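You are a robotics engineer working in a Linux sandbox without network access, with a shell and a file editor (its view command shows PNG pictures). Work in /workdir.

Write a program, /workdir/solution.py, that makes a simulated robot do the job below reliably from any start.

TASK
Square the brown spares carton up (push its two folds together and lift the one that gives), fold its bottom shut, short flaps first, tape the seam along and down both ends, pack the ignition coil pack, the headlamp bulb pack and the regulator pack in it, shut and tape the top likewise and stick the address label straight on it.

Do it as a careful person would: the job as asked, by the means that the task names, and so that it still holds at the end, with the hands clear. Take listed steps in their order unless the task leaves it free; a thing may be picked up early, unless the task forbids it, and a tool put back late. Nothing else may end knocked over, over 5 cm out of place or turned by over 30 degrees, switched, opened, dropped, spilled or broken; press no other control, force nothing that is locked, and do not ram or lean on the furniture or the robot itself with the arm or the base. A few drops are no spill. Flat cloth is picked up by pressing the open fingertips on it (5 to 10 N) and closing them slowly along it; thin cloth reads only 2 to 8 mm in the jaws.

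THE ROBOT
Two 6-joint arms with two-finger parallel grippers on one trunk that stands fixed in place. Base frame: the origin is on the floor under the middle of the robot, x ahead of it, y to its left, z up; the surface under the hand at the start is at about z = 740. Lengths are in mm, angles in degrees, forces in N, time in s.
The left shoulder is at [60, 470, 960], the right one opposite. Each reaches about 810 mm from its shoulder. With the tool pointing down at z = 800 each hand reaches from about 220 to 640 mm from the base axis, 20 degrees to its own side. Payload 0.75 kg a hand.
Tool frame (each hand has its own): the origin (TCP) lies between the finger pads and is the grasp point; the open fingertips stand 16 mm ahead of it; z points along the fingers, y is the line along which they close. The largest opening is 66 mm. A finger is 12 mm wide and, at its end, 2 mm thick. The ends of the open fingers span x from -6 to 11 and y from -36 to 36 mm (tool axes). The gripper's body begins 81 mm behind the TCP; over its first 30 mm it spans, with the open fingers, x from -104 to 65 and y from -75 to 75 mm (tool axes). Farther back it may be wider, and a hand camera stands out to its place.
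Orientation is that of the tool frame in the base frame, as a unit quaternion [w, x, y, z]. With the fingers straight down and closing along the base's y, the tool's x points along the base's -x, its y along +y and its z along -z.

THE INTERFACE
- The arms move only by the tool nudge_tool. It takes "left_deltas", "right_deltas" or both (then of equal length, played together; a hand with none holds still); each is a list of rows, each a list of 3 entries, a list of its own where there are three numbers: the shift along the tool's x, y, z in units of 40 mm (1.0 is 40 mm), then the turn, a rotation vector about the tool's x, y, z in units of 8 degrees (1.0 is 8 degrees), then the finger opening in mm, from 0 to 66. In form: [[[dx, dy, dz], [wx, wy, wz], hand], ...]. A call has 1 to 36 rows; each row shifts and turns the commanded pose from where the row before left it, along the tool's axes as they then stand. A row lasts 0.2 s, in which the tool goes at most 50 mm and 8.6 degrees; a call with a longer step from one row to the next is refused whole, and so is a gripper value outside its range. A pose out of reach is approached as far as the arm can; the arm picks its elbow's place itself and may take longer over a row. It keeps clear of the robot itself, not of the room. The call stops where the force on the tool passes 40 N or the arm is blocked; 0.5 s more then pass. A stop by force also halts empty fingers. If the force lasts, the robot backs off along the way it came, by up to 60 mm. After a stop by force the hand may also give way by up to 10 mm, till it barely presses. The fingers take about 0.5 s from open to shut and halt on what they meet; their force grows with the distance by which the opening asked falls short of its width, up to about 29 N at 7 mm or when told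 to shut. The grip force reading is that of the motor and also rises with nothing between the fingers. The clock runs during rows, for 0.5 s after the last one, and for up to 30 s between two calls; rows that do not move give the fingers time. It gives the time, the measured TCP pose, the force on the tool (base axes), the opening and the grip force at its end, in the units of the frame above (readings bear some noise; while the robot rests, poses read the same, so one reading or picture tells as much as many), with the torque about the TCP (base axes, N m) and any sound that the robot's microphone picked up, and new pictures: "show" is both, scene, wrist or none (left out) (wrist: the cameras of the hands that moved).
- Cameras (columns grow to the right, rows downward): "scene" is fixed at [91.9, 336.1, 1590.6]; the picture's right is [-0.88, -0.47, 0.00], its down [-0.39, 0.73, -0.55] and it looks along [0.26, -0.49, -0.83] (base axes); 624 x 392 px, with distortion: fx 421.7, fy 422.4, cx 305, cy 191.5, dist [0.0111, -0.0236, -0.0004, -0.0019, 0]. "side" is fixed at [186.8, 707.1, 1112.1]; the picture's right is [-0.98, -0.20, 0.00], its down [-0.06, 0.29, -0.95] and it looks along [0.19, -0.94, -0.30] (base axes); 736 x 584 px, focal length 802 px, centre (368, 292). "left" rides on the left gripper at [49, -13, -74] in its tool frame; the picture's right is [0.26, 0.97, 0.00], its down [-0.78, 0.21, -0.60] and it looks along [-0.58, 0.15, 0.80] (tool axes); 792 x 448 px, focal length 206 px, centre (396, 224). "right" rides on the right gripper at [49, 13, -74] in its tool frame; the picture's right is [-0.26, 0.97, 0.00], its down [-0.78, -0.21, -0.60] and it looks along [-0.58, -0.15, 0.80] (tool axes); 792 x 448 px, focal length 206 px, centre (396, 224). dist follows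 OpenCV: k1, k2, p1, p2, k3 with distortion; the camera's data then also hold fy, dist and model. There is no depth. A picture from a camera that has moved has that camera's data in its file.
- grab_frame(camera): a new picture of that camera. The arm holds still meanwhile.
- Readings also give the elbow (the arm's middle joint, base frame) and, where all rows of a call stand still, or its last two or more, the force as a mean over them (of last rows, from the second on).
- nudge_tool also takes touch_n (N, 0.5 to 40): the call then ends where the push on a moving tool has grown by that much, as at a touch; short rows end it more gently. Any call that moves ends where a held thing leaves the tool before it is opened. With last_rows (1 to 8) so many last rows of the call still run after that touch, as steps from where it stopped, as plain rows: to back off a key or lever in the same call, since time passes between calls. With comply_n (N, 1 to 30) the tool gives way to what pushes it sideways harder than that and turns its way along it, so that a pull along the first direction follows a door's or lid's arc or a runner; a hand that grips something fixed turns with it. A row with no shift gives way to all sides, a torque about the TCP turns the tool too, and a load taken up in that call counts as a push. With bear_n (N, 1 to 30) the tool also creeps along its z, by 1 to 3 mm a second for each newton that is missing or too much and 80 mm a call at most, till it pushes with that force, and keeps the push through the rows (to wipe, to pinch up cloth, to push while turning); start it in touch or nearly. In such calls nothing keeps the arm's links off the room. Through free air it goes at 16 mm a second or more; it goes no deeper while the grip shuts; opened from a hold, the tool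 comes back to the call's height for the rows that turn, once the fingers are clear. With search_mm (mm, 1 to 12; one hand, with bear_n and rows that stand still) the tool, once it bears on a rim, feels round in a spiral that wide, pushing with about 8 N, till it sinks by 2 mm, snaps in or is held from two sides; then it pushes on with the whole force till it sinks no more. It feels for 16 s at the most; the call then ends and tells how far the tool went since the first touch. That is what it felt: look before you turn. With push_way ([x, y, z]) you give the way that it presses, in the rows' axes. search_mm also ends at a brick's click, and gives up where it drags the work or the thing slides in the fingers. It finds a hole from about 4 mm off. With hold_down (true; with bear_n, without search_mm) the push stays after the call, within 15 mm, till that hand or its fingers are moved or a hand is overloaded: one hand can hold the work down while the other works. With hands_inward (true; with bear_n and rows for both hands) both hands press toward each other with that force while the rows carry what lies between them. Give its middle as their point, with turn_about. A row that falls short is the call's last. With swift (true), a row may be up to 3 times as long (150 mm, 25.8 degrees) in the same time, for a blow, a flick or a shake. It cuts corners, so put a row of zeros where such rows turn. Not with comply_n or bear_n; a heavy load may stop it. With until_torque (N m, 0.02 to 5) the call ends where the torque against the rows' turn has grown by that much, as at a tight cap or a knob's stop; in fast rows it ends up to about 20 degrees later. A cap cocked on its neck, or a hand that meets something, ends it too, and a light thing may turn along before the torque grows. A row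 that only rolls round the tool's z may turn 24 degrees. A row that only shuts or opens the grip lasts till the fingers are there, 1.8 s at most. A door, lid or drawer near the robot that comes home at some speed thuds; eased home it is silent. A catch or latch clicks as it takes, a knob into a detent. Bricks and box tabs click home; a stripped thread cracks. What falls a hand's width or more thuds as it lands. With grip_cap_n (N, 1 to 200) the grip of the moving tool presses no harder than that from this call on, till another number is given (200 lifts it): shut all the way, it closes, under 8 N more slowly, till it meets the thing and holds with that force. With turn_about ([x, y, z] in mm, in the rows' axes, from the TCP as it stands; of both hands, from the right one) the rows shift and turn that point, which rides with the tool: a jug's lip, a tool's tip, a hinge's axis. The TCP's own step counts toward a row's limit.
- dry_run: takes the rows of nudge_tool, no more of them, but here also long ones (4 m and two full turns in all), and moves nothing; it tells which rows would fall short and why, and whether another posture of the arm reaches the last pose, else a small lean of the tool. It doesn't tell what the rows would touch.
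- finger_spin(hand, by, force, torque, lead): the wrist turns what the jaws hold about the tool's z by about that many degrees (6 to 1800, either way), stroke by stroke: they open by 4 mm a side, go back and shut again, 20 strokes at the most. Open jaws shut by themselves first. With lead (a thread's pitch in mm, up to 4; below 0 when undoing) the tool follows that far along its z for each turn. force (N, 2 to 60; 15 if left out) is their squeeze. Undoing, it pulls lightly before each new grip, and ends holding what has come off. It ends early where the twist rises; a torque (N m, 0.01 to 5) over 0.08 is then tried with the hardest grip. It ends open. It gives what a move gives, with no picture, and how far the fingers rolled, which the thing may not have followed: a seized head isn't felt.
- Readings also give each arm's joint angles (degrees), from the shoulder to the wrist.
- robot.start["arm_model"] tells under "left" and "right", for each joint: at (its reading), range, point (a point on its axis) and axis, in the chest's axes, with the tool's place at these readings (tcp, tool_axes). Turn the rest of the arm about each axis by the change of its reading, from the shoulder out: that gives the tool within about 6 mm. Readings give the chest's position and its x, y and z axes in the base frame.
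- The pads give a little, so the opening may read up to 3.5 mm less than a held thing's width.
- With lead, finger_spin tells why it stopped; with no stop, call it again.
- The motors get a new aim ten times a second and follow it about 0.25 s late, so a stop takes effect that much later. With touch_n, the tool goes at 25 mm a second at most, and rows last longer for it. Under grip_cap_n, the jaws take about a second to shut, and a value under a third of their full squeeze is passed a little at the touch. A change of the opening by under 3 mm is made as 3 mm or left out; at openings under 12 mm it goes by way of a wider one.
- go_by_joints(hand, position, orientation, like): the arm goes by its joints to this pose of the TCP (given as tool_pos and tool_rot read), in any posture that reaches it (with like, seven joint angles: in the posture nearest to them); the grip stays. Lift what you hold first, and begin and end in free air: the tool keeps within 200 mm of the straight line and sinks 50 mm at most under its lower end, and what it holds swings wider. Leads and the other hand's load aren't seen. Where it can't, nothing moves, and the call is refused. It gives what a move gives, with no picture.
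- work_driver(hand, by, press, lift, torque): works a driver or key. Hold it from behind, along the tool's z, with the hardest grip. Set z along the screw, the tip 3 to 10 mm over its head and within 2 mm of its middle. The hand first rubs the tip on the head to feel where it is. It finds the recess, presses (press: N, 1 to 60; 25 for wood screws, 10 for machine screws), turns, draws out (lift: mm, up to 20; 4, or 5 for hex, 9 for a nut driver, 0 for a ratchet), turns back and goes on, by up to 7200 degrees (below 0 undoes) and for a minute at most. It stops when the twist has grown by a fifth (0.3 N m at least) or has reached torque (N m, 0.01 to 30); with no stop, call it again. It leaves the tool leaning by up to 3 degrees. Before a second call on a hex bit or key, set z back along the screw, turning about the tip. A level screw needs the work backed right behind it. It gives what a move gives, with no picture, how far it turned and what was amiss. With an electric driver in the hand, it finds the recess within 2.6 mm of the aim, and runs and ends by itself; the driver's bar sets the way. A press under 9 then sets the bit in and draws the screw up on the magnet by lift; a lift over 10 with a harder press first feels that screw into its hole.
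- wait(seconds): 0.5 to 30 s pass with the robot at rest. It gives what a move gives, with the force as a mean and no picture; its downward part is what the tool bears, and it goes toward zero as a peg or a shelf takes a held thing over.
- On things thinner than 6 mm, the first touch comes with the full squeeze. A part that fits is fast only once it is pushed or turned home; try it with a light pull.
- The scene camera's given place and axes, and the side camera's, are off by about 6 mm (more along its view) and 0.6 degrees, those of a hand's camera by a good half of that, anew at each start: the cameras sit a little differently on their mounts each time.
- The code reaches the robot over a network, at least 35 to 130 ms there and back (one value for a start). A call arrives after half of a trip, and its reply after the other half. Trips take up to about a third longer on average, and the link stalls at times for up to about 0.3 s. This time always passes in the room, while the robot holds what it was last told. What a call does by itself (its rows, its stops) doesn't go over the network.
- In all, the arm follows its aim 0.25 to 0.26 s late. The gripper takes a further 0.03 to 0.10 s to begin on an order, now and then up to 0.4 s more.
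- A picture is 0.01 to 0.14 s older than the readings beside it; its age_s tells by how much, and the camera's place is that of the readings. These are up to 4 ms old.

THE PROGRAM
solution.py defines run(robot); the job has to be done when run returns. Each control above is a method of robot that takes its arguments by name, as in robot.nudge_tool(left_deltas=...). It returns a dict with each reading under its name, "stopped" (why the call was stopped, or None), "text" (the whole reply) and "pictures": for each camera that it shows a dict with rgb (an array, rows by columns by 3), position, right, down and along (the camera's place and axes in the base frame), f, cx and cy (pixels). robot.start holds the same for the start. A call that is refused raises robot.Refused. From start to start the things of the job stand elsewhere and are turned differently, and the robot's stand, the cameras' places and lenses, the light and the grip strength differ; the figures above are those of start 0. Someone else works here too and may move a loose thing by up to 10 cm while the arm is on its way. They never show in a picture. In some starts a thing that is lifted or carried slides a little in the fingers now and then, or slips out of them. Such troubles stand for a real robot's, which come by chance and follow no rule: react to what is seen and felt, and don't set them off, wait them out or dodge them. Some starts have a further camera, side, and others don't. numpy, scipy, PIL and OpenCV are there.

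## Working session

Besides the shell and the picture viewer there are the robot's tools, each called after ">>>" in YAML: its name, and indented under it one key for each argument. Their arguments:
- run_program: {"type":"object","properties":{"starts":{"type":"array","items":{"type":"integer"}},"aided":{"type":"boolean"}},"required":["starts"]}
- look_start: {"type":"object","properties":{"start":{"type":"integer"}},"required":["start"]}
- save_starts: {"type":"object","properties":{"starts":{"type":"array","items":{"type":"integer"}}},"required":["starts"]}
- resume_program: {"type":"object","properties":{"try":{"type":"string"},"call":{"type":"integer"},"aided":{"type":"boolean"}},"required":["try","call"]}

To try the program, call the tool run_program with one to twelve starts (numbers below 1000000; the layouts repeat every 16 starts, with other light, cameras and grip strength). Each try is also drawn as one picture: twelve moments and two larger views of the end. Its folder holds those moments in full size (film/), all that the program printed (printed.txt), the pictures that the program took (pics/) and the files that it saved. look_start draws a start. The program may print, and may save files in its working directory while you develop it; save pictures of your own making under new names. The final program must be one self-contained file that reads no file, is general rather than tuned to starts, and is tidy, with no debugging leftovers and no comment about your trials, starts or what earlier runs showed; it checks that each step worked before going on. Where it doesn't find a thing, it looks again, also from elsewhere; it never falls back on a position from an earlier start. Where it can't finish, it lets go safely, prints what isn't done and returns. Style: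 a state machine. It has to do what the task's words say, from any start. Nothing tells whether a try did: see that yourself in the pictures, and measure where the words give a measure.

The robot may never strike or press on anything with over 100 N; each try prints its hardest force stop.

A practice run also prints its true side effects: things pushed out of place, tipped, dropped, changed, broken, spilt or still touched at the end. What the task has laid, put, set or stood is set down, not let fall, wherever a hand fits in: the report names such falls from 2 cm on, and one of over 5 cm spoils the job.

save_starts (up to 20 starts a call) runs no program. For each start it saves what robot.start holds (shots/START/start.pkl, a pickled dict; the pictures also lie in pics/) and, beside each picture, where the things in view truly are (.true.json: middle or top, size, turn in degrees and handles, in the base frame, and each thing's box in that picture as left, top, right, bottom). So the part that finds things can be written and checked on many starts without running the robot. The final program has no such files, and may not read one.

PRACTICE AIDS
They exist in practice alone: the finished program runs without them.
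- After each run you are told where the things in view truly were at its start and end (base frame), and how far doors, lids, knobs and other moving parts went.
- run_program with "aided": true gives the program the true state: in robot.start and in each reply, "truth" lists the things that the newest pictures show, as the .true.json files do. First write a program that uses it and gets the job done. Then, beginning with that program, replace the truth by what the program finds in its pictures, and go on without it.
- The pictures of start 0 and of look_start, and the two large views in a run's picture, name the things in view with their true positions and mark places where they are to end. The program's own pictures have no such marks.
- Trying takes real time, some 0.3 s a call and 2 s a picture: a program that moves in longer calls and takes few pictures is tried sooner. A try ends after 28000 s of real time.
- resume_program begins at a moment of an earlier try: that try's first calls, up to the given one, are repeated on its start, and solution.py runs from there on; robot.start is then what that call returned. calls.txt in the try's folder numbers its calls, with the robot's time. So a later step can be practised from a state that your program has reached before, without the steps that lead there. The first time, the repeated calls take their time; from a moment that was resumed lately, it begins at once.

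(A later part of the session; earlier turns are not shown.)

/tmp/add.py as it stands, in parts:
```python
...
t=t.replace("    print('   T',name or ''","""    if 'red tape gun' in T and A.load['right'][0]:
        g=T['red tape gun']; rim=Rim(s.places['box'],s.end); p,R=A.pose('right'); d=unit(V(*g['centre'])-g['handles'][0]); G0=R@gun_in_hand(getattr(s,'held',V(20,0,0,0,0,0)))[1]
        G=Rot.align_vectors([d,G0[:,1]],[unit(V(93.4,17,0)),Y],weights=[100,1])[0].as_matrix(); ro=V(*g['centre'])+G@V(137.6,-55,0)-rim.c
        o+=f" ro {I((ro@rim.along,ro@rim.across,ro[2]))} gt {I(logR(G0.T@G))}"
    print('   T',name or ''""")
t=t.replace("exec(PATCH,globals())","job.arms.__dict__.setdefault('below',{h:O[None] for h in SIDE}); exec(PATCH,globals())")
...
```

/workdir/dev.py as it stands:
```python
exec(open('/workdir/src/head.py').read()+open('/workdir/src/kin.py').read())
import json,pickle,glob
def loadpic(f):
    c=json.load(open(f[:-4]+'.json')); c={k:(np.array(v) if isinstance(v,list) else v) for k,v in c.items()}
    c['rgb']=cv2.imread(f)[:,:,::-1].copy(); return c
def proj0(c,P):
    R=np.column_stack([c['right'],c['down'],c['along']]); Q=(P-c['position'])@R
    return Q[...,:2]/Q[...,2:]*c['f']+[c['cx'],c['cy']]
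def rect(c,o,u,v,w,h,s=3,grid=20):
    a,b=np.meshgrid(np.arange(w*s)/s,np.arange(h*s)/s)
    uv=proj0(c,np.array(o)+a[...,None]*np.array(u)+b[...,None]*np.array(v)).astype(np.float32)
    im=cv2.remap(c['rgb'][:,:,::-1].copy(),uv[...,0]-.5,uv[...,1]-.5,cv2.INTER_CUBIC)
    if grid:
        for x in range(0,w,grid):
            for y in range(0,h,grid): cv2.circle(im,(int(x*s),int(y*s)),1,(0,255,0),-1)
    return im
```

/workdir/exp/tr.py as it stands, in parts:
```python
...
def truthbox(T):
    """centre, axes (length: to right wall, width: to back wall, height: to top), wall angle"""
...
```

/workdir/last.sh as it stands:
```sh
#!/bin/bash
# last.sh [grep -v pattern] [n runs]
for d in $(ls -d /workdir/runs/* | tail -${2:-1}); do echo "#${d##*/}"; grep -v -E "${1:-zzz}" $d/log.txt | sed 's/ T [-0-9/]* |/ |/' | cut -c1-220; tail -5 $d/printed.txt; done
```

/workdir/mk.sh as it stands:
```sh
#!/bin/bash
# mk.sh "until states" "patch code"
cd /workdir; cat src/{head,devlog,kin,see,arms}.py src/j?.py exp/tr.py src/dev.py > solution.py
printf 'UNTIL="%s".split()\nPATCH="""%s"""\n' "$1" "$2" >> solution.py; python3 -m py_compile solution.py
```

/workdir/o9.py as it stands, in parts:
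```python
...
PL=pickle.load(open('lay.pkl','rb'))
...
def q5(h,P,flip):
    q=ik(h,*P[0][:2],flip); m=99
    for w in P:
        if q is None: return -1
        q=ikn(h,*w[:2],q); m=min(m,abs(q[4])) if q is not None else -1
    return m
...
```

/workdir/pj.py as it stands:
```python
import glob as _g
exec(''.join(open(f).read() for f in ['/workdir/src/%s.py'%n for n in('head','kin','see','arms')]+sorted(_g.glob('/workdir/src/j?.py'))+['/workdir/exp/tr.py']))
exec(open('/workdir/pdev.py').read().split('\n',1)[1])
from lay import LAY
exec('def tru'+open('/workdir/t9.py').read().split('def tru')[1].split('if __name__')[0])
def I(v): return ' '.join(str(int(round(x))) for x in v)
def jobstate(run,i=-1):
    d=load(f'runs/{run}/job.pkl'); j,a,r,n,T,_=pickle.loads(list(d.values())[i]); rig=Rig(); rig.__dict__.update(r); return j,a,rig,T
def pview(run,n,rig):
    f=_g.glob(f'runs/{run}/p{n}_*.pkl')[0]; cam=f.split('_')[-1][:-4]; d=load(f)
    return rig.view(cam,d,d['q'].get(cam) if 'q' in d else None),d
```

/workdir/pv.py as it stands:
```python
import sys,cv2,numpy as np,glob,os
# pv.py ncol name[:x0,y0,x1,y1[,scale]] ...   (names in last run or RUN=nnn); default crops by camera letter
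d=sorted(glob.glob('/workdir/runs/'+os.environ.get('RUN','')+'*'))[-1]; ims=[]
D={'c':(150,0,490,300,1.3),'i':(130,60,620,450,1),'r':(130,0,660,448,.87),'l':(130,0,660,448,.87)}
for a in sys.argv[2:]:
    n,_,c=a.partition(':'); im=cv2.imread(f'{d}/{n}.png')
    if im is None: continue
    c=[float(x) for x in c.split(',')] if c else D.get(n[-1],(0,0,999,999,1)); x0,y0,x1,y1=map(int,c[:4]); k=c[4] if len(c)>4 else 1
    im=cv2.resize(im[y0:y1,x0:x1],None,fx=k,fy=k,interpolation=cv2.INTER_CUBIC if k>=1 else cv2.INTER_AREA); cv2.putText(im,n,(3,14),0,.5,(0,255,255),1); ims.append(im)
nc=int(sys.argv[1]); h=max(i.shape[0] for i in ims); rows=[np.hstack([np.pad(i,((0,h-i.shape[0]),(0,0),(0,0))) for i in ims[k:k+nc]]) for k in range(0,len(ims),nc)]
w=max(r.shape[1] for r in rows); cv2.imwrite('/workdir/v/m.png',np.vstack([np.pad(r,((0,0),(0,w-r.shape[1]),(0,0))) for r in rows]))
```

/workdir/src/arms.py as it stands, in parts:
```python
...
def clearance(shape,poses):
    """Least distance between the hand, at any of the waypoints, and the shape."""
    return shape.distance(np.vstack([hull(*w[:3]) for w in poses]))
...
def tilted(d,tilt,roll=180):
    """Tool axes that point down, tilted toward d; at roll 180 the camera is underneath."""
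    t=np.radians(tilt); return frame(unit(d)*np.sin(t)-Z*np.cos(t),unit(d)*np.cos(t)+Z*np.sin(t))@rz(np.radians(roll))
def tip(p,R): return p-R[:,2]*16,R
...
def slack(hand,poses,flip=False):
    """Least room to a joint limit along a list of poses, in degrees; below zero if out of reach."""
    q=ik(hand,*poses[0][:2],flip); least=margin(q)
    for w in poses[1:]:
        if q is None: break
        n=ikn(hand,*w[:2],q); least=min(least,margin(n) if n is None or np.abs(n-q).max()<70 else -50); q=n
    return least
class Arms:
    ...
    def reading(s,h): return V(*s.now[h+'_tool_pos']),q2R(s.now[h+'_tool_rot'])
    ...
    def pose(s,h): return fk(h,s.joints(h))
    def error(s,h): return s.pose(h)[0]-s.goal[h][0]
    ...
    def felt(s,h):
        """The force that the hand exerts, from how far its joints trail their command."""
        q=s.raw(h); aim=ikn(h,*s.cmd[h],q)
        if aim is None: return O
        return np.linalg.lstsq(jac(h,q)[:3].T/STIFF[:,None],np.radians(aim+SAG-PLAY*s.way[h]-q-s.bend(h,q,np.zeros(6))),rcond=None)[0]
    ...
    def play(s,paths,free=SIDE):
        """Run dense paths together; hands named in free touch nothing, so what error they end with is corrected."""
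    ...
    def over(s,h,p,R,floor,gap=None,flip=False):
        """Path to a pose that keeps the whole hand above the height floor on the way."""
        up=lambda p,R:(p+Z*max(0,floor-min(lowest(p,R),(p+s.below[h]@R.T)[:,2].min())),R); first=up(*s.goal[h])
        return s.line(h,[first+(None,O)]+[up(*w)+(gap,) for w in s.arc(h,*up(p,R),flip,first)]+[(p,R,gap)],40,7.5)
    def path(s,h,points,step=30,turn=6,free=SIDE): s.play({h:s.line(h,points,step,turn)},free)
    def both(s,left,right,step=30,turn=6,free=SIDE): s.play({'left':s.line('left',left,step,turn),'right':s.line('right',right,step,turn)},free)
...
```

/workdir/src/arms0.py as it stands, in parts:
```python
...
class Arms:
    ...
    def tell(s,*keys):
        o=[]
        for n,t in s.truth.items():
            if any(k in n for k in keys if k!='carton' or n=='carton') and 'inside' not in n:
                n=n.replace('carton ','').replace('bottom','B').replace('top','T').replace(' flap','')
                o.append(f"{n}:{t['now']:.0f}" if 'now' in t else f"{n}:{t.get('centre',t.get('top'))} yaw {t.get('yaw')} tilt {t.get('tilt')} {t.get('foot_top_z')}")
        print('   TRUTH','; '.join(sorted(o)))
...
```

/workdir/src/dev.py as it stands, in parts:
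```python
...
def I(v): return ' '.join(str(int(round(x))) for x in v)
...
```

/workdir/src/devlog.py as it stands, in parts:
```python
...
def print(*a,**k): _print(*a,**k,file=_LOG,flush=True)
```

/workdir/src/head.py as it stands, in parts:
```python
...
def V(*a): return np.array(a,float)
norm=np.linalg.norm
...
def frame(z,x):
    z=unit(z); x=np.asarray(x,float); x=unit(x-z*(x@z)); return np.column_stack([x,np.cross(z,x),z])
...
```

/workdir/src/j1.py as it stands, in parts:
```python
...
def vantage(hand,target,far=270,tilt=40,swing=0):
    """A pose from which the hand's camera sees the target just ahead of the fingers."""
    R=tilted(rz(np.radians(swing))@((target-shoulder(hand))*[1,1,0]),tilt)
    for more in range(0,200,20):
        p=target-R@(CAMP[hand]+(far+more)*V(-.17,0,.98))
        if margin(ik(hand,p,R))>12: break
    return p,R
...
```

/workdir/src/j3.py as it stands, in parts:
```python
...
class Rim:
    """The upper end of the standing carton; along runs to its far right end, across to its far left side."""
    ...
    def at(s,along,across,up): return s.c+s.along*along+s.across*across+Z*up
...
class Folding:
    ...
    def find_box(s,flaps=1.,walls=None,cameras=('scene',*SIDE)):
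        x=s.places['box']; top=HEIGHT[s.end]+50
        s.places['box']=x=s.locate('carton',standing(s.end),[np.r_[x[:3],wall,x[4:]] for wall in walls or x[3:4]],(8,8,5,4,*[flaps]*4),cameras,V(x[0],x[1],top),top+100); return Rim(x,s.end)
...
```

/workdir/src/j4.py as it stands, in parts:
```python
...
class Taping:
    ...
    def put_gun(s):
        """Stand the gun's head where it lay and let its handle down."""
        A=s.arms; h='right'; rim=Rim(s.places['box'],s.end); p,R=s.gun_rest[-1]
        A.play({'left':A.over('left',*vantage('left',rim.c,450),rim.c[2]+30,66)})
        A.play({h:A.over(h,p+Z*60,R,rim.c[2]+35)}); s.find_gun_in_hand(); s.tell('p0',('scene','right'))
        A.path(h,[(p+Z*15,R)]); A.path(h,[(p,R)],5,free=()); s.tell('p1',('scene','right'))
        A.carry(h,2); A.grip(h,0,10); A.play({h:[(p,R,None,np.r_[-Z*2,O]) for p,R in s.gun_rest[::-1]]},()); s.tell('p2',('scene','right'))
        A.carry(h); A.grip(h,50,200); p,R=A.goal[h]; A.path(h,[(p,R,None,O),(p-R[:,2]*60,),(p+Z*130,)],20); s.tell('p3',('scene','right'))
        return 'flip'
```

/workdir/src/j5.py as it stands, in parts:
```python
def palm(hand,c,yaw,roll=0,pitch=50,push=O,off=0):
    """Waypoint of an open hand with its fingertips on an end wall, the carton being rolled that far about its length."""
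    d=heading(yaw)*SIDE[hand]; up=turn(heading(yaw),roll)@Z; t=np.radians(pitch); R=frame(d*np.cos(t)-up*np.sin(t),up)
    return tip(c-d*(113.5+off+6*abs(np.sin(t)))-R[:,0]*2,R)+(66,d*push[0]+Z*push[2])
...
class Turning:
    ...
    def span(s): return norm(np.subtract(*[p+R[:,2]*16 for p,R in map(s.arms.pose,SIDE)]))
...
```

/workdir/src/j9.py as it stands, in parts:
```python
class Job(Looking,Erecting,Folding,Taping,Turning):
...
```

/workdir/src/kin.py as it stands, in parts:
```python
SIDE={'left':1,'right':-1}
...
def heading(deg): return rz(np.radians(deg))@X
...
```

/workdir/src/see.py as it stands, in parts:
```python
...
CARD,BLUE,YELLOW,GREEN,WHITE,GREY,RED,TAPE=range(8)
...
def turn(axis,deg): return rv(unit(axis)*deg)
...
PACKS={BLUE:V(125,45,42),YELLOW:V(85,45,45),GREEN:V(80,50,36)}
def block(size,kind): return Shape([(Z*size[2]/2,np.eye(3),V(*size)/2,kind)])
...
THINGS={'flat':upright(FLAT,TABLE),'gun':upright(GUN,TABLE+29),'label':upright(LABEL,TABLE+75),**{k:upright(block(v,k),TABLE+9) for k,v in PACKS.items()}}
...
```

>>> resume_program:
  try: "083_start10"
  call: 212
  aided: true

```text
start 10: the program ran to its end; ended at 387 s after 45 calls; force stops 0; side effects: none; picture: runs/084_start10/film.png
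truly, at the start (base frame, mm): brown spares carton middle [472.0, -208.0, 742.0], turned -94.0 degrees; ignition coil pack middle [372.0, 110.0, 770.0], turned -75.0 degrees; brown spares carton inside top [428.0, -205.0, 818.0], turned -94.0 degrees; headlamp bulb pack middle [356.0, -6.0, 771.0], turned -75.0 degrees; regulator pack middle [443.0, 17.0, 767.0], turned -75.0 degrees; address label middle [567.0, 110.0, 815.0], turned -80.0 degrees; brown spares carton back bottom flap middle [374.0, -352.0, 751.0], turned to 0.0 degrees (shut 90.0, open 0.0); small goods board middle [389.0, 44.0, 744.0], turned -75.0 degrees; brown spares carton front bottom flap middle [384.0, -202.0, 742.0], turned to 0.0 degrees (shut 90.0, open 0.0); brown spares carton back wall middle [463.0, -358.0, 751.0], turned to 178.0 degrees (shut 90.0, open 0.0); brown spares carton left bottom flap middle [390.0, -168.0, 748.0], turned to 0.0 degrees (shut 90.0, open 0.0); brown spares carton left wall middle [475.0, -173.0, 748.0], turned to 2.0 degrees (shut 90.0, open 0.0); brown spares carton back top flap middle [551.0, -364.0, 751.0], turned to 0.0 degrees (shut 90.0, open 0.0); brown spares carton front top flap middle [561.0, -214.0, 742.0], turned to 0.0 degrees (shut 90.0, open 0.0); brown spares carton left top flap middle [559.0, -179.0, 748.0], turned to 0.0 degrees (shut 90.0, open 0.0); label feeder middle [593.0, 115.0, 777.0], turned -80.0 degrees
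truly, at the end (base frame, mm): brown spares carton middle [296.0, -273.0, 866.0], turned -35.0 degrees; ignition coil pack middle [372.0, 110.0, 770.0], turned -75.0 degrees; brown spares carton inside top [340.0, -211.0, 911.0], turned -35.0 degrees; headlamp bulb pack middle [358.0, -7.0, 771.0], turned -75.0 degrees; regulator pack middle [443.0, 17.0, 767.0], turned -75.0 degrees; address label middle [567.0, 110.0, 815.0], turned -80.0 degrees; brown spares carton left wall middle [252.0, -147.0, 866.0], turned to 87.4 degrees (shut 90.0, open 0.0); brown spares carton right wall middle [434.0, -277.0, 866.0], turned to 87.4 degrees (shut 90.0, open 0.0); brown spares carton left bottom flap middle [282.0, -171.0, 910.0], turned to 94.3 degrees (shut 90.0, open 0.0); brown spares carton right top flap middle [434.0, -277.0, 782.0], turned to -0.0 degrees (shut 90.0, open 0.0); brown spares carton right bottom flap middle [404.0, -254.0, 909.0], turned to 96.2 degrees (shut 90.0, open 0.0); brown spares carton left top flap middle [252.0, -147.0, 782.0], turned to 0.0 degrees (shut 90.0, open 0.0); brown spares carton front bottom flap middle [318.0, -242.0, 917.0], turned to 90.3 degrees (shut 90.0, open 0.0); brown spares carton back bottom flap middle [368.0, -183.0, 917.0], turned to 90.4 degrees (shut 90.0, open 0.0); brown spares carton back wall middle [390.0, -152.0, 866.0], turned to 92.6 degrees (shut 90.0, open 0.0); brown spares carton back top flap middle [390.0, -152.0, 778.0], turned to 0.7 degrees (shut 90.0, open 0.0)
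truly, parts that move: brown spares carton back bottom flap turns from 90 (shut) to 0 (open) degrees: 0 at the start, 0 to 90.5 on the way, 90.4 at the end; brown spares carton front bottom flap turns from 90 (shut) to 0 (open) degrees: 0 at the start, 0 to 90.4 on the way, 90.3 at the end; brown spares carton back wall turns from 90 (shut) to 0 (open) degrees: 178 at the start, 92.5 to 178 on the way, 92.6 at the end; brown spares carton left bottom flap turns from 90 (shut) to 0 (open) degrees: 0 at the start, 0 to 94.4 on the way, 94.3 at the end; brown spares carton left wall turns from 90 (shut) to 0 (open) degrees: 2 at the start, 2 to 87.5 on the way, 87.4 at the end; brown spares carton back top flap turns from 90 (shut) to 0 (open) degrees: 0 at the start, 0 to 0.7 on the way, 0.7 at the end; brown spares carton front top flap turns from 90 (shut) to 0 (open) degrees: 0 at the start, 0 to 0.5 on the way, 0.5 at the end; brown spares carton left top flap turns from 90 (shut) to 0 (open) degrees: 0 at the start, 0 to 0 on the way, 0 at the end
```

```bash
cd /workdir; ./last.sh; python3 pv.py 3 a50_66i:200,100,700,450,1 a30_66i:200,100,700,450,1 a30_0i:200,100,700,450,1
```

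```text
#084_start10
resumed (np.float64(0.1999999999999318), '/workdir/runs/083_start10/job.pkl')
== g call 212 t=344 real=0
   z [np.float64(866.7), np.float64(866.7), np.float64(866.7)] hands 867 863 span 242.3 10 -9 -1 | -6 8 1
   z [np.float64(866.3), np.float64(866.3), np.float64(866.3)] hands 897 900 span 242.6 8 -5 2 | -6 8 -1
   T a50_66 c 346 -213 866 l -37/-0 hz -1.00 th 88 B 90/90/94/96 | l e -5 -2 -5 f 8 -5 2 g66 r e -1 -3 -2 f -6 8 -1 g66
   >> 228 left hand out of reach, approached as far as the arm can: row 4 (row 4: the arm would meet the robot's body; short by 3.0 mm and 4.0 degrees)
   z [np.float64(866.3), np.float64(866.3), np.float64(866.3)] hands 863 861 span 238.0 14 -18 15 | -7 8 0
   z [np.float64(866.3), np.float64(866.3), np.float64(866.3)] hands 896 896 span 238.0 15 -19 16 | -6 8 -1
   T a30_66 c 345 -213 866 l -37/-0 hz -1.00 th 88 B 90/90/94/96 | l e -4 -2 -1 f 15 -19 16 g66 r e -1 -3 -2 f -6 8 -1 g66
   z [np.float64(866.3), np.float64(866.4), np.float64(866.3)] hands 864 859 span 237.7 14 -20 13 | -7 7 0
   z [np.float64(866.3), np.float64(866.3), np.float64(866.3)] hands 893 896 span 238.0 14 -16 16 | -7 7 0
   T a30_0 c 345 -213 866 l -36/0 hz -1.00 th 87 B 90/90/94/96 | l e -5 -2 -4 f 14 -16 16 g0 r e -2 -2 -1 f -7 7 0 g0
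== end call 257 t=387 real=76
```

```bash
cd /workdir; cat > exp/x.py <<'E'
JOB.places['board']=V(389,44,15)
def g(s):
    A=s.arms; x=s.places['box']; c=V(x[0],x[1],850); x[2]=-39; ac=heading(x[2]+90)
    P=lambda h,d,F=0,off=0:palm(h,c+d,x[2],0,50,X*F,off)
    A.both(*[[P(h,O),P(h,O,10)] for h in SIDE],4,free=()); s.tell()
    A.both(*[[P(h,ac*20,10)] for h in SIDE],4,free=()); s.tell()
    A.both(*[[P(h,O,10)] for h in SIDE],4,free=()); s.tell()
    A.both(*[[P(h,O,0)] for h in SIDE],4,free=()); s.tell()
    for F in(8,16):
      for up in(5,-5):
        p,R=A.reading('right'); mid=(A.reading('left')[0]+p)/2
        r=s.robot.nudge_tool(**{h+'_deltas':[[[0,0,0],[0,0,0],66]]*4+[[(A.reading(h)[1].T@Z*up/40).tolist(),[0,0,0],66]]*6 for h in SIDE},bear_n=F,hands_inward=True,turn_about=(R.T@(mid-p)).tolist())
        A.now=r; print(r['text'][:300].replace('\\n',' ')); print('hands',I([A.pose(h)[0][2] for h in SIDE]),s.span(),r['left_force'],r['right_force']); s.tell(f'b{F}{up}',('scene','side'))
Job.g=g; JOB.state='g'
E
sed -i 's/;print(r\[.text.\].*//' exp/x.py; sed -i "s/\.replace('\\\\\\\\n',' ')//" exp/x.py; ./mk.sh 'pack' "$(cat exp/x.py)"
```

```text
(no output)
```

>>> resume_program:
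  try: "083_start10"
  call: 212
  aided: true

```text
start 10: the program ran to its end; ended at 363 s after 20 calls; force stops 2, the hardest at 40 N; side effects: pk carton right is still touched; pk carton left is still touched; picture: runs/085_start10/film.png
truly, at the start (base frame, mm): brown spares carton middle [472.0, -208.0, 742.0], turned -94.0 degrees; ignition coil pack middle [372.0, 110.0, 770.0], turned -75.0 degrees; brown spares carton inside top [428.0, -205.0, 818.0], turned -94.0 degrees; headlamp bulb pack middle [356.0, -6.0, 771.0], turned -75.0 degrees; regulator pack middle [443.0, 17.0, 767.0], turned -75.0 degrees; address label middle [567.0, 110.0, 815.0], turned -80.0 degrees; brown spares carton back bottom flap middle [374.0, -352.0, 751.0], turned to 0.0 degrees (shut 90.0, open 0.0); small goods board middle [389.0, 44.0, 744.0], turned -75.0 degrees; brown spares carton front bottom flap middle [384.0, -202.0, 742.0], turned to 0.0 degrees (shut 90.0, open 0.0); brown spares carton back wall middle [463.0, -358.0, 751.0], turned to 178.0 degrees (shut 90.0, open 0.0); brown spares carton left bottom flap middle [390.0, -168.0, 748.0], turned to 0.0 degrees (shut 90.0, open 0.0); brown spares carton left wall middle [475.0, -173.0, 748.0], turned to 2.0 degrees (shut 90.0, open 0.0); brown spares carton back top flap middle [551.0, -364.0, 751.0], turned to 0.0 degrees (shut 90.0, open 0.0); brown spares carton front top flap middle [561.0, -214.0, 742.0], turned to 0.0 degrees (shut 90.0, open 0.0); brown spares carton left top flap middle [559.0, -179.0, 748.0], turned to 0.0 degrees (shut 90.0, open 0.0); label feeder middle [593.0, 115.0, 777.0], turned -80.0 degrees
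truly, at the end (base frame, mm): brown spares carton middle [294.0, -281.0, 866.0], turned -41.0 degrees; ignition coil pack middle [372.0, 110.0, 770.0], turned -75.0 degrees; brown spares carton inside top [345.0, -224.0, 911.0], turned -41.0 degrees; headlamp bulb pack middle [358.0, -7.0, 771.0], turned -75.0 degrees; regulator pack middle [443.0, 17.0, 767.0], turned -75.0 degrees; address label middle [567.0, 110.0, 815.0], turned -80.0 degrees; brown spares carton right wall middle [431.0, -300.0, 866.0], turned to 87.5 degrees (shut 90.0, open 0.0); brown spares carton left wall middle [263.0, -152.0, 866.0], turned to 87.5 degrees (shut 90.0, open 0.0); brown spares carton right top flap middle [431.0, -300.0, 782.0], turned to 0.0 degrees (shut 90.0, open 0.0); brown spares carton left top flap middle [263.0, -152.0, 782.0], turned to 0.0 degrees (shut 90.0, open 0.0); brown spares carton right bottom flap middle [403.0, -274.0, 909.0], turned to 96.0 degrees (shut 90.0, open 0.0); brown spares carton left bottom flap middle [291.0, -178.0, 910.0], turned to 94.2 degrees (shut 90.0, open 0.0); brown spares carton front bottom flap middle [319.0, -253.0, 917.0], turned to 90.3 degrees (shut 90.0, open 0.0); brown spares carton back bottom flap middle [375.0, -199.0, 917.0], turned to 90.4 degrees (shut 90.0, open 0.0); brown spares carton back wall middle [400.0, -170.0, 866.0], turned to 92.5 degrees (shut 90.0, open 0.0); brown spares carton back top flap middle [400.0, -171.0, 778.0], turned to 0.7 degrees (shut 90.0, open 0.0)
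truly, parts that move: brown spares carton back bottom flap turns from 90 (shut) to 0 (open) degrees: 0 at the start, 0 to 90.5 on the way, 90.4 at the end; brown spares carton front bottom flap turns from 90 (shut) to 0 (open) degrees: 0 at the start, 0 to 90.4 on the way, 90.3 at the end; brown spares carton back wall turns from 90 (shut) to 0 (open) degrees: 178 at the start, 92.5 to 178 on the way, 92.5 at the end; brown spares carton left bottom flap turns from 90 (shut) to 0 (open) degrees: 0 at the start, 0 to 94.4 on the way, 94.2 at the end; brown spares carton left wall turns from 90 (shut) to 0 (open) degrees: 2 at the start, 2 to 87.5 on the way, 87.5 at the end; brown spares carton back top flap turns from 90 (shut) to 0 (open) degrees: 0 at the start, 0 to 0.7 on the way, 0.7 at the end; brown spares carton front top flap turns from 90 (shut) to 0 (open) degrees: 0 at the start, 0 to 0 on the way, 0 at the end; brown spares carton left top flap turns from 90 (shut) to 0 (open) degrees: 0 at the start, 0 to 0 on the way, 0 at the end
```

```bash
cd /workdir; ./last.sh '^(left_|right_|t:|chest)'
```

```text
#085_start10
resumed (np.float64(0.1999999999999318), '/workdir/runs/083_start10/job.pkl')
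== g call 212 t=344 real=0
   T  c 345 -215 866 l -37/-0 hz -1.00 th 88 B 90/90/94/96 | l e -4 -4 1 f 9 -7 0 g66 r e 0 -4 0 f -5 9 -1 g66
   T  c 345 -215 866 l -37/0 hz -1.00 th 88 B 90/90/94/96 | l e -4 -4 -3 f 8 -5 1 g66 r e -1 -5 0 f -6 9 -1 g66
   T  c 345 -214 866 l -37/-0 hz -1.00 th 88 B 90/90/94/96 | l e -4 -3 1 f 8 -5 0 g66 r e -3 -6 -2 f -6 9 0 g66
   T  c 346 -215 866 l -36/-0 hz -1.00 th 88 B 90/90/94/96 | l e -1 0 -2 f 0 -1 0 g66 r e 1 -3 -1 f 0 2 0 g66
hands 870 889 243.88213432276586 [-8.9, 17.6, -4.4] [17.5, -5.1, -2.9]
   T b85 c 346 -217 868 l -38/1 hz -1.00 th 88 B 90/90/94/96 | l e -9 -12 9 f 11 -19 -1 g66 r e -1 -6 28 f -2 5 -9 g66
hands 851 870 244.11025134515057 [-11.5, 20.1, 2.8] [11.3, -8.9, 3.7]
   T b8-5 c 346 -218 869 l -38/2 hz -1.00 th 88 B 90/90/94/96 | l e -13 -19 -10 f 6 -4 10 g66 r e -3 -10 9 f -9 1 8 g66
  STOP 227 stopped in row 6 (left hand): the force on the tool passed its limit at 40 N (the readings are from after the stop); the commanded pose is now the mea
r
hands 844 863 246.76357006484068 [-0.5, -9.9, 0.7] [3.2, 0.4, -0.1]
   T b165 c 346 -219 866 l -39/-0 hz -1.00 th 88 B 90/90/94/96 | l e -21 -27 -17 f 8 -3 15 g66 r e -5 -13 2 f -11 0 14 g66
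  STOP 230 stopped in row 9 (left hand): the force on the tool passed its limit at 40 N (the readings are from after the stop) (hand on the robot's body); the co
hands 828 847 248.47364387349035 [1.1, -10.3, 1.3] [0.9, -1.2, -2.7]
   T b16-5 c 347 -226 866 l -41/0 hz -1.00 th 88 B 90/90/94/96 | l e -31 -43 -33 f 12 -4 26 g66 r e -12 -28 -14 f -24 0 37 g66
== end call 232 t=362 real=38
```

```bash
cd /workdir; cat > exp/x.py <<'E'
JOB.places['board']=V(389,44,15)
def g(s):
    A=s.arms; h='right'; A.both(*[[(A.goal[k][0]+Z*140,)] for k in SIDE]); A.play({'left':A.over('left',*vantage('left',V(345,-214,900),450),960)})
    def cc():
        r=s.robot.grab_frame(camera='scene'); T={t['name'].replace('brown spares ',''):t for t in r['truth']}; return truthbox(T)[0]
    d=heading(49); sg=1; c=cc()
    for tilt in(0,6,12,20,30,45,-6,-12,-20,-30):
        R=tilted(d,tilt); P=lambda p,up,F=O:tip(V(p[0],p[1],918+up+8*abs(np.sin(np.radians(tilt)))),R)+(66,F); c0=c+d*48*0+d*(45 if sg<0 else -55)
        A.play({h:A.over(h,*P(c0,15)[:2],925)}); A.path(h,[P(c0,0),P(c0,0,-Z*7)],5,free=())
        A.path(h,[P(c0,0,-Z*7+d*sg*2),P(c0+d*sg*18,0,-Z*7+d*sg*2)],5,free=()); e=A.error(h); f=A.felt(h); c1=cc()
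        print('tilt',tilt,'moved',round((c1-c)@d*sg,1),'e',I(e),'f',I(f)); c=c1; sg=-1 if (c-V(345,-214,0))@d>5 else 1
        A.path(h,[(A.goal[h][0]+Z*20,None,None,O)],free=())
Job.g=g; JOB.state='g'
E
./mk.sh 'pack' "$(cat exp/x.py)"
```

```text
(no output)
```

>>> resume_program:
  try: "083_start10"
  call: 212
  aided: true

```text
start 10: the program ran to its end; ended at 431 s after 53 calls; force stops 0; side effects: none; picture: runs/086_start10/film.png
truly, at the start (base frame, mm): brown spares carton middle [472.0, -208.0, 742.0], turned -94.0 degrees; ignition coil pack middle [372.0, 110.0, 770.0], turned -75.0 degrees; brown spares carton inside top [428.0, -205.0, 818.0], turned -94.0 degrees; headlamp bulb pack middle [356.0, -6.0, 771.0], turned -75.0 degrees; regulator pack middle [443.0, 17.0, 767.0], turned -75.0 degrees; address label middle [567.0, 110.0, 815.0], turned -80.0 degrees; brown spares carton back bottom flap middle [374.0, -352.0, 751.0], turned to 0.0 degrees (shut 90.0, open 0.0); small goods board middle [389.0, 44.0, 744.0], turned -75.0 degrees; brown spares carton front bottom flap middle [384.0, -202.0, 742.0], turned to 0.0 degrees (shut 90.0, open 0.0); brown spares carton back wall middle [463.0, -358.0, 751.0], turned to 178.0 degrees (shut 90.0, open 0.0); brown spares carton left bottom flap middle [390.0, -168.0, 748.0], turned to 0.0 degrees (shut 90.0, open 0.0); brown spares carton left wall middle [475.0, -173.0, 748.0], turned to 2.0 degrees (shut 90.0, open 0.0); brown spares carton back top flap middle [551.0, -364.0, 751.0], turned to 0.0 degrees (shut 90.0, open 0.0); brown spares carton front top flap middle [561.0, -214.0, 742.0], turned to 0.0 degrees (shut 90.0, open 0.0); brown spares carton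 left top flap middle [559.0, -179.0, 748.0], turned to 0.0 degrees (shut 90.0, open 0.0); label feeder middle [593.0, 115.0, 777.0], turned -80.0 degrees
truly, at the end (base frame, mm): brown spares carton middle [288.0, -280.0, 866.0], turned -41.0 degrees; ignition coil pack middle [372.0, 110.0, 770.0], turned -75.0 degrees; brown spares carton inside top [339.0, -223.0, 911.0], turned -41.0 degrees; headlamp bulb pack middle [358.0, -7.0, 771.0], turned -75.0 degrees; regulator pack middle [443.0, 17.0, 767.0], turned -75.0 degrees; address label middle [567.0, 110.0, 815.0], turned -80.0 degrees; brown spares carton back bottom flap middle [369.0, -198.0, 917.0], turned to 90.4 degrees (shut 90.0, open 0.0); brown spares carton back wall middle [394.0, -169.0, 866.0], turned to 92.5 degrees (shut 90.0, open 0.0); brown spares carton left bottom flap middle [284.0, -177.0, 910.0], turned to 94.3 degrees (shut 90.0, open 0.0); brown spares carton front bottom flap middle [313.0, -252.0, 917.0], turned to 90.3 degrees (shut 90.0, open 0.0); brown spares carton right bottom flap middle [398.0, -272.0, 909.0], turned to 96.2 degrees (shut 90.0, open 0.0); brown spares carton left wall middle [257.0, -151.0, 866.0], turned to 87.5 degrees (shut 90.0, open 0.0); brown spares carton right wall middle [425.0, -298.0, 866.0], turned to 87.5 degrees (shut 90.0, open 0.0); brown spares carton back top flap middle [395.0, -168.0, 778.0], turned to -1.4 degrees (shut 90.0, open 0.0); brown spares carton left top flap middle [257.0, -151.0, 782.0], turned to 0.0 degrees (shut 90.0, open 0.0); brown spares carton right top flap middle [425.0, -299.0, 782.0], turned to -0.0 degrees (shut 90.0, open 0.0)
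truly, parts that move: brown spares carton back bottom flap turns from 90 (shut) to 0 (open) degrees: 0 at the start, 0 to 90.5 on the way, 90.4 at the end; brown spares carton front bottom flap turns from 90 (shut) to 0 (open) degrees: 0 at the start, 0 to 90.4 on the way, 90.3 at the end; brown spares carton back wall turns from 90 (shut) to 0 (open) degrees: 178 at the start, 92.5 to 178 on the way, 92.5 at the end; brown spares carton left bottom flap turns from 90 (shut) to 0 (open) degrees: 0 at the start, 0 to 94.4 on the way, 94.3 at the end; brown spares carton left wall turns from 90 (shut) to 0 (open) degrees: 2 at the start, 2 to 87.5 on the way, 87.5 at the end; brown spares carton back top flap turns from 90 (shut) to 0 (open) degrees: 0 at the start, -4.7 to 7.9 on the way, -1.4 at the end; brown spares carton front top flap turns from 90 (shut) to 0 (open) degrees: 0 at the start, 0 to 0 on the way, 0 at the end; brown spares carton left top flap turns from 90 (shut) to 0 (open) degrees: 0 at the start, 0 to 0 on the way, 0 at the end
```

```bash
cd /workdir; ./last.sh '^(left_|right_|t:|chest)'
```

```text
#086_start10
resumed (np.float64(0.1999999999999318), '/workdir/runs/083_start10/job.pkl')
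== g call 212 t=344 real=0
tilt 0 moved 19.6 e 0 0 2 f 2 2 -10
tilt 6 moved 22.4 e -1 -2 2 f 0 1 -9
tilt 12 moved 16.6 e 0 -1 1 f 2 3 -9
tilt 20 moved 21.3 e -2 -2 2 f 1 2 -11
tilt 30 moved 19.3 e -1 1 2 f 3 4 -10
tilt 45 moved 20.8 e -1 -1 2 f 6 7 -13
tilt -6 moved 18.7 e 1 2 1 f 0 1 -8
tilt -12 moved 19.8 e -1 1 0 f -1 -1 -8
tilt -20 moved 19.4 e 1 4 0 f 0 0 -7
tilt -30 moved 19.7 e 0 2 -1 f -1 -1 -8
== end call 265 t=431 real=96
```

```bash
cd /workdir
cat > o11.py <<'E'
from o9 import *
def palm(hand,c,yaw,roll,side,pitch):
    ax=heading(yaw-90); d=ax*SIDE[hand]; u=turn(ax,roll)@Z; t=np.radians(pitch)
    R=frame(d*np.cos(t)-u*np.sin(t),side*u); return tip(c-d*(78.5+8*abs(np.sin(t)))-R[:,0]*2,R)+(66,)
def course(h,a,way,side,p0,pm,p1,rk,high=925,zend=818):
    return [palm(h,V(*a[:2],np.interp(k,(0,.25,.75,1),(1658.3-zend,high,high,zend))),a[2],np.interp(k,rk,(0,180))*way,side,np.interp(k,(.03,.25,.75,.97),(p0,pm,-pm,-p1))) for k in np.linspace(0,1,61)]
T={lay:sum((THINGS[k](PL[lay][k]) for k in(*PACKS,'gun')),STAND+block((2000,2000,740),GREY)) for lay in(7,10)}
for yaw in(-10,0,10):
  for way in(1,-1):
    for h in SIDE:
        res=[]
        for side,flip,p0,pm in itertools.product((1,-1),(0,1),(30,45),(0,15,30)):
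            P=course(h,(380,-195,yaw),way,side,p0,pm,p0,(.22,.78)); s=slack(h,P,flip)
            m=(s,q5(h,P,flip),min(clearance(T[l],P) for l in T)) if s>0 else (s,0,0)
            res.append((min(m[0],m[1]-5,m[2]),side,flip,p0,pm,I(m)))
        res.sort(reverse=True); print(yaw,way,h,*[r[1:] for r in res[:3]])
E
python3 o11.py
```

```text
-10 1 left (-1, 1, 45, 15, '14 46 29') (-1, 1, 45, 0, '14 46 23') (1, 0, 45, 15, '14 47 29')
-10 1 right (1, 0, 45, 30, '31 43 46') (1, 0, 45, 15, '28 43 46') (1, 0, 30, 30, '17 56 37')
-10 -1 left (-1, 0, 45, 15, '14 46 29') (-1, 0, 45, 0, '14 46 24') (1, 1, 45, 15, '14 47 29')
-10 -1 right (-1, 0, 45, 30, '31 43 46') (-1, 0, 45, 15, '29 43 46') (-1, 0, 30, 30, '23 56 37')
0 1 left (-1, 1, 45, 15, '20 33 29') (-1, 1, 45, 0, '20 32 20') (1, 0, 45, 15, '20 33 29')
0 1 right (1, 0, 45, 30, '33 50 43') (1, 0, 45, 15, '32 50 43') (1, 0, 30, 30, '24 63 31')
0 -1 left (-1, 0, 45, 15, '20 33 29') (-1, 0, 45, 0, '20 32 20') (1, 1, 45, 15, '20 33 29')
0 -1 right (-1, 0, 45, 30, '33 50 40') (-1, 0, 45, 15, '33 50 40') (-1, 0, 30, 30, '28 63 25')
10 1 left (1, 0, 30, 15, '22 22 15') (1, 0, 30, 0, '21 22 15') (1, 0, 45, 15, '22 20 38')
10 1 right (1, 0, 45, 15, '28 58 45') (1, 0, 45, 30, '27 58 45') (1, 0, 45, 0, '28 58 21')
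10 -1 left (1, 1, 30, 15, '24 22 15') (1, 1, 30, 0, '20 22 15') (1, 1, 45, 15, '24 20 38')
10 -1 right (-1, 0, 45, 15, '28 58 35') (-1, 0, 45, 30, '27 58 35') (-1, 0, 45, 0, '28 58 21')
```

```bash
cd /workdir; cat > src/j5.py <<'E'

def palm(hand,x,z,roll=0,pitch=45,push=0,off=0,lift=0):
    """Waypoint of an open hand with its fingertips on a long wall, the carton being rolled that far end over end."""
    axis=heading(x[2]-90); d=axis*SIDE[hand]; up=turn(axis,roll)@Z; t=np.radians(pitch); R=frame(d*np.cos(t)-up*np.sin(t),up)
    return tip(V(x[0],x[1],z)-d*(78.5+off+8*abs(np.sin(t)))-R[:,0]*2,R)+(66,d*push+Z*lift)
def flipping_path(hand,x,push):
    """Lift, roll by half a turn and lower; the hands rock on their fingertips so as to slant down at both ends."""
    return [palm(hand,x,np.interp(k,(0,.25,.75,1),(840,925,925,824)),np.interp(k,(.22,.78),(0,180)),np.interp(k,(.03,.25,.75,.97),(45,15,-15,-45)),push,0,.4) for k in np.linspace(0,1,54)]
def on_lid(hand,x,up,push=0):
    """Waypoint of shut fingertips on a flap of the taped bottom."""
    R=tilted(heading(-65),45) if hand=='left' else tilted(heading(x[2]/2+70),15)
    return tip(Rim(x,'bottom').at(-65*SIDE[hand],45*SIDE[hand],up+(7 if hand=='left' else 4)),R)+(0,-Z*push)
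class Turning:
    """Moving the carton with both hands."""
    def span(s): return norm(np.subtract(*[p+R[:,2]*16 for p,R in map(s.arms.pose,SIDE)]))
    def swing(s):
        """Slide the carton round under two fingertips until each hand faces a long wall."""
        A=s.arms; x=s.places['box']; old=x[:2]; goal=V(380,-195,0)
        A.play({h:A.over(h,*on_lid(h,x,90)[:2],960,66) for h in SIDE}); s.find_box(1); x=s.places['box']; s.tell()
        if norm(x[:2]-old)>25: return 'swing'
        A.both(*[[on_lid(h,x,50),on_lid(h,x,10)] for h in SIDE],15); A.both(*[[on_lid(h,x,0),on_lid(h,x,0,7)] for h in SIDE],5,free=())
        A.both(*[[on_lid(h,x[:3]+(goal-x[:3])*k,0,7) for k in np.linspace(0,1.04,16)] for h in SIDE],free=()); s.tell('w',('scene','side'))
        A.both(*[[(None,None,None,O),on_lid(h,goal,50)] for h in SIDE],15,free=()); x[:3]=goal; return 'flip'
    def flip(s):
        """Press both long walls and turn the carton onto its taped bottom."""
        A=s.arms; x=s.places['box']; old=x[:2]
        A.play({h:A.over(h,*palm(h,x,950,off=30)[:2],935,66) for h in SIDE}); s.find_box(1); x=s.places['box']; s.tell('f0',('scene','side'))
        if norm(x[:2]-old)>25 or abs(x[2])>12: return 'swing'
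        A.both(*[[palm(h,x,860,off=30),palm(h,x,840,off=10)] for h in SIDE],20)
        A.both(*[[palm(h,x,840),palm(h,x,840,push=9)] for h in SIDE],4,free=()); s.tell('f1',('scene','side')); print('span',s.span())
        paths={h:flipping_path(h,x,9) for h in SIDE}
        for a,b in((0,8),(8,27),(27,42),(42,54)):
            A.play({h:paths[h][a:b] for h in SIDE},()); s.tell(f'f{b}',('scene','side')); print('span',s.span())
            if b==8 and truthbox(s.robot.truth)[0][2]<880: return None
        A.both(*[[palm(h,x,817,180,-45,9,0,-2)] for h in SIDE],2,free=()); s.tell('f9',('scene','side'))
        A.both(*[[palm(h,x,817,180,-45,0,2),palm(h,x,822,180,-45,0,25),palm(h,x,950,180,-45,0,50)] for h in SIDE],15,free=())
        s.end='top'; s.places['box']=V(*x[:3],90,0,0,0,0); s.find_box(3); s.tell('f10',('scene','side')); return 'pack'
    def pack(s): return None
E
sed -i "s/        return 'flip'$/        return 'swing'/" src/j4.py; tail -2 src/j4.py; ./mk.sh 'pack' "JOB.places['board']=V(389,44,15); JOB.state='swing'"
```

```text
        A.carry(h); A.grip(h,50,200); p,R=A.goal[h]; A.path(h,[(p,R,None,O),(p-R[:,2]*60,),(p+Z*130,)],20); s.tell('p3',('scene','right'))
        return 'swing'
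```

>>> resume_program:
  try: "080_start10"
  call: 207
  aided: true

```text
start 10: the program ran to its end; ended at 346 s after 9 calls; force stops 0; side effects: pk carton back bottom is still touched; pk carton front bottom is still touched; picture: runs/087_start10/film.png
truly, at the start (base frame, mm): brown spares carton middle [472.0, -208.0, 742.0], turned -94.0 degrees; ignition coil pack middle [372.0, 110.0, 770.0], turned -75.0 degrees; brown spares carton inside top [428.0, -205.0, 818.0], turned -94.0 degrees; headlamp bulb pack middle [356.0, -6.0, 771.0], turned -75.0 degrees; regulator pack middle [443.0, 17.0, 767.0], turned -75.0 degrees; address label middle [567.0, 110.0, 815.0], turned -80.0 degrees; brown spares carton back bottom flap middle [374.0, -352.0, 751.0], turned to 0.0 degrees (shut 90.0, open 0.0); small goods board middle [389.0, 44.0, 744.0], turned -75.0 degrees; brown spares carton front bottom flap middle [384.0, -202.0, 742.0], turned to 0.0 degrees (shut 90.0, open 0.0); brown spares carton back wall middle [463.0, -358.0, 751.0], turned to 178.0 degrees (shut 90.0, open 0.0); brown spares carton left bottom flap middle [390.0, -168.0, 748.0], turned to 0.0 degrees (shut 90.0, open 0.0); brown spares carton left wall middle [475.0, -173.0, 748.0], turned to 2.0 degrees (shut 90.0, open 0.0); brown spares carton back top flap middle [551.0, -364.0, 751.0], turned to 0.0 degrees (shut 90.0, open 0.0); brown spares carton front top flap middle [561.0, -214.0, 742.0], turned to 0.0 degrees (shut 90.0, open 0.0); brown spares carton left top flap middle [559.0, -179.0, 748.0], turned to 0.0 degrees (shut 90.0, open 0.0); label feeder middle [593.0, 115.0, 777.0], turned -80.0 degrees
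truly, at the end (base frame, mm): brown spares carton middle [293.0, -269.0, 866.0], turned -41.0 degrees; ignition coil pack middle [372.0, 110.0, 770.0], turned -75.0 degrees; brown spares carton inside top [343.0, -211.0, 911.0], turned -41.0 degrees; headlamp bulb pack middle [358.0, -7.0, 771.0], turned -75.0 degrees; regulator pack middle [443.0, 17.0, 767.0], turned -75.0 degrees; address label middle [567.0, 110.0, 815.0], turned -80.0 degrees; brown spares carton left bottom flap middle [289.0, -165.0, 910.0], turned to 94.4 degrees (shut 90.0, open 0.0); brown spares carton right bottom flap middle [402.0, -260.0, 909.0], turned to 96.3 degrees (shut 90.0, open 0.0); brown spares carton front bottom flap middle [318.0, -240.0, 917.0], turned to 90.4 degrees (shut 90.0, open 0.0); brown spares carton back bottom flap middle [374.0, -186.0, 917.0], turned to 90.5 degrees (shut 90.0, open 0.0); brown spares carton left wall middle [262.0, -139.0, 866.0], turned to 87.5 degrees (shut 90.0, open 0.0); brown spares carton right wall middle [430.0, -286.0, 866.0], turned to 87.5 degrees (shut 90.0, open 0.0); brown spares carton back wall middle [399.0, -157.0, 866.0], turned to 92.5 degrees (shut 90.0, open 0.0); brown spares carton left top flap middle [262.0, -139.0, 782.0], turned to 0.0 degrees (shut 90.0, open 0.0); brown spares carton right top flap middle [430.0, -287.0, 782.0], turned to -0.0 degrees (shut 90.0, open 0.0); brown spares carton front top flap middle [293.0, -269.0, 778.0], turned to -0.0 degrees (shut 90.0, open 0.0)
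truly, parts that move: brown spares carton back bottom flap turns from 90 (shut) to 0 (open) degrees: 0 at the start, 0 to 90.5 on the way, 90.5 at the end; brown spares carton front bottom flap turns from 90 (shut) to 0 (open) degrees: 0 at the start, 0 to 90.4 on the way, 90.4 at the end; brown spares carton back wall turns from 90 (shut) to 0 (open) degrees: 178 at the start, 92.5 to 178 on the way, 92.5 at the end; brown spares carton left bottom flap turns from 90 (shut) to 0 (open) degrees: 0 at the start, 0 to 94.4 on the way, 94.4 at the end; brown spares carton left wall turns from 90 (shut) to 0 (open) degrees: 2 at the start, 2 to 87.5 on the way, 87.5 at the end; brown spares carton back top flap turns from 90 (shut) to 0 (open) degrees: 0 at the start, 0 to 0 on the way, 0 at the end; brown spares carton front top flap turns from 90 (shut) to 0 (open) degrees: 0 at the start, 0 to 0.5 on the way, -0 at the end; brown spares carton left top flap turns from 90 (shut) to 0 (open) degrees: 0 at the start, 0 to 0 on the way, 0 at the end
```

```bash
cd /workdir; ./last.sh; python3 pv.py 3 f8i f27i f42i f54i f9i f10c
```

```text
#087_start10
resumed (np.float64(0.20000000000004547), '/workdir/runs/080_start10/job.pkl')
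== swing call 207 t=333 real=0
   found 211 [347.1, -217.3, -41.1, 87.2, 88.5, 90.0, 90.0, 90.0] [1. 1.] 0.63
   T  c 345 -213 866 l -41/-0 hz -1.00 th 88 B 90/90/94/96 | l e 1 -1 -1 f 0 1 1 g66 r e -3 -1 -2 f 0 1 3 g66
    A.both(*[[on_lid(h,x[:3]+(goal-x[:3])*k,0,7) for k in np.linspace(0,1.04,16)] for h in SIDE],free=()); s.tell('w',('scene','side'))
  File "solution.py", line 765, in on_lid
    return tip(Rim(x,'bottom').at(-65*SIDE[hand],45*SIDE[hand],up+(7 if hand=='left' else 4)),R)+(0,-Z*push)
  File "solution.py", line 601, in __init__
    s.c=V(x[0],x[1],HEIGHT[end]+50.5); s.yaw=x[2]; s.along=heading(x[2]); s.across=np.cross(Z,s.along); s.askew=np.sign(90-x[3])*(end=='bottom')
IndexError: index 3 is out of bounds for axis 0 with size 3
   T end c 346 -213 866 l -41/0 hz -1.00 th 88 B 90/90/94/96 | l e -1 0 -1 f 0 1 -7 g0 r e -1 0 1 f 1 1 -8 g0
== end call 216 t=346 real=15[ WARN:0@0.008] global loadsave.cpp:275 findDecoder imread_('/workdir/runs/087_start10/f8i.png'): can't open/read file: check file path/integrity
[ WARN:0@0.008] global loadsave.cpp:275 findDecoder imread_('/workdir/runs/087_start10/f27i.png'): can't open/read file: check file path/integrity
[ WARN:0@0.008] global loadsave.cpp:275 findDecoder imread_('/workdir/runs/087_start10/f42i.png'): can't open/read file: check file path/integrity
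[ WARN:0@0.008] global loadsave.cpp:275 findDecoder imread_('/workdir/runs/087_start10/f54i.png'): can't open/read file: check file path/integrity
[ WARN:0@0.008] global loadsave.cpp:275 findDecoder imread_('/workdir/runs/087_start10/f9i.png'): can't open/read file: check file path/integrity
[ WARN:0@0.008] global loadsave.cpp:275 findDecoder imread_('/workdir/runs/087_start10/f10c.png'): can't open/read file: check file path/integrity
Traceback (most recent call last):
  File "/workdir/pv.py", line 10, in <module>
    nc=int(sys.argv[1]); h=max(i.shape[0] for i in ims); rows=[np.hstack([np.pad(i,((0,h-i.shape[0]),(0,0),(0,0))) for i in ims[k:k+nc]]) for k in range(0,len(ims),nc)]
                           ~~~^^^^^^^^^^^^^^^^^^^^^^^^^
ValueError: max() iterable argument is empty
```

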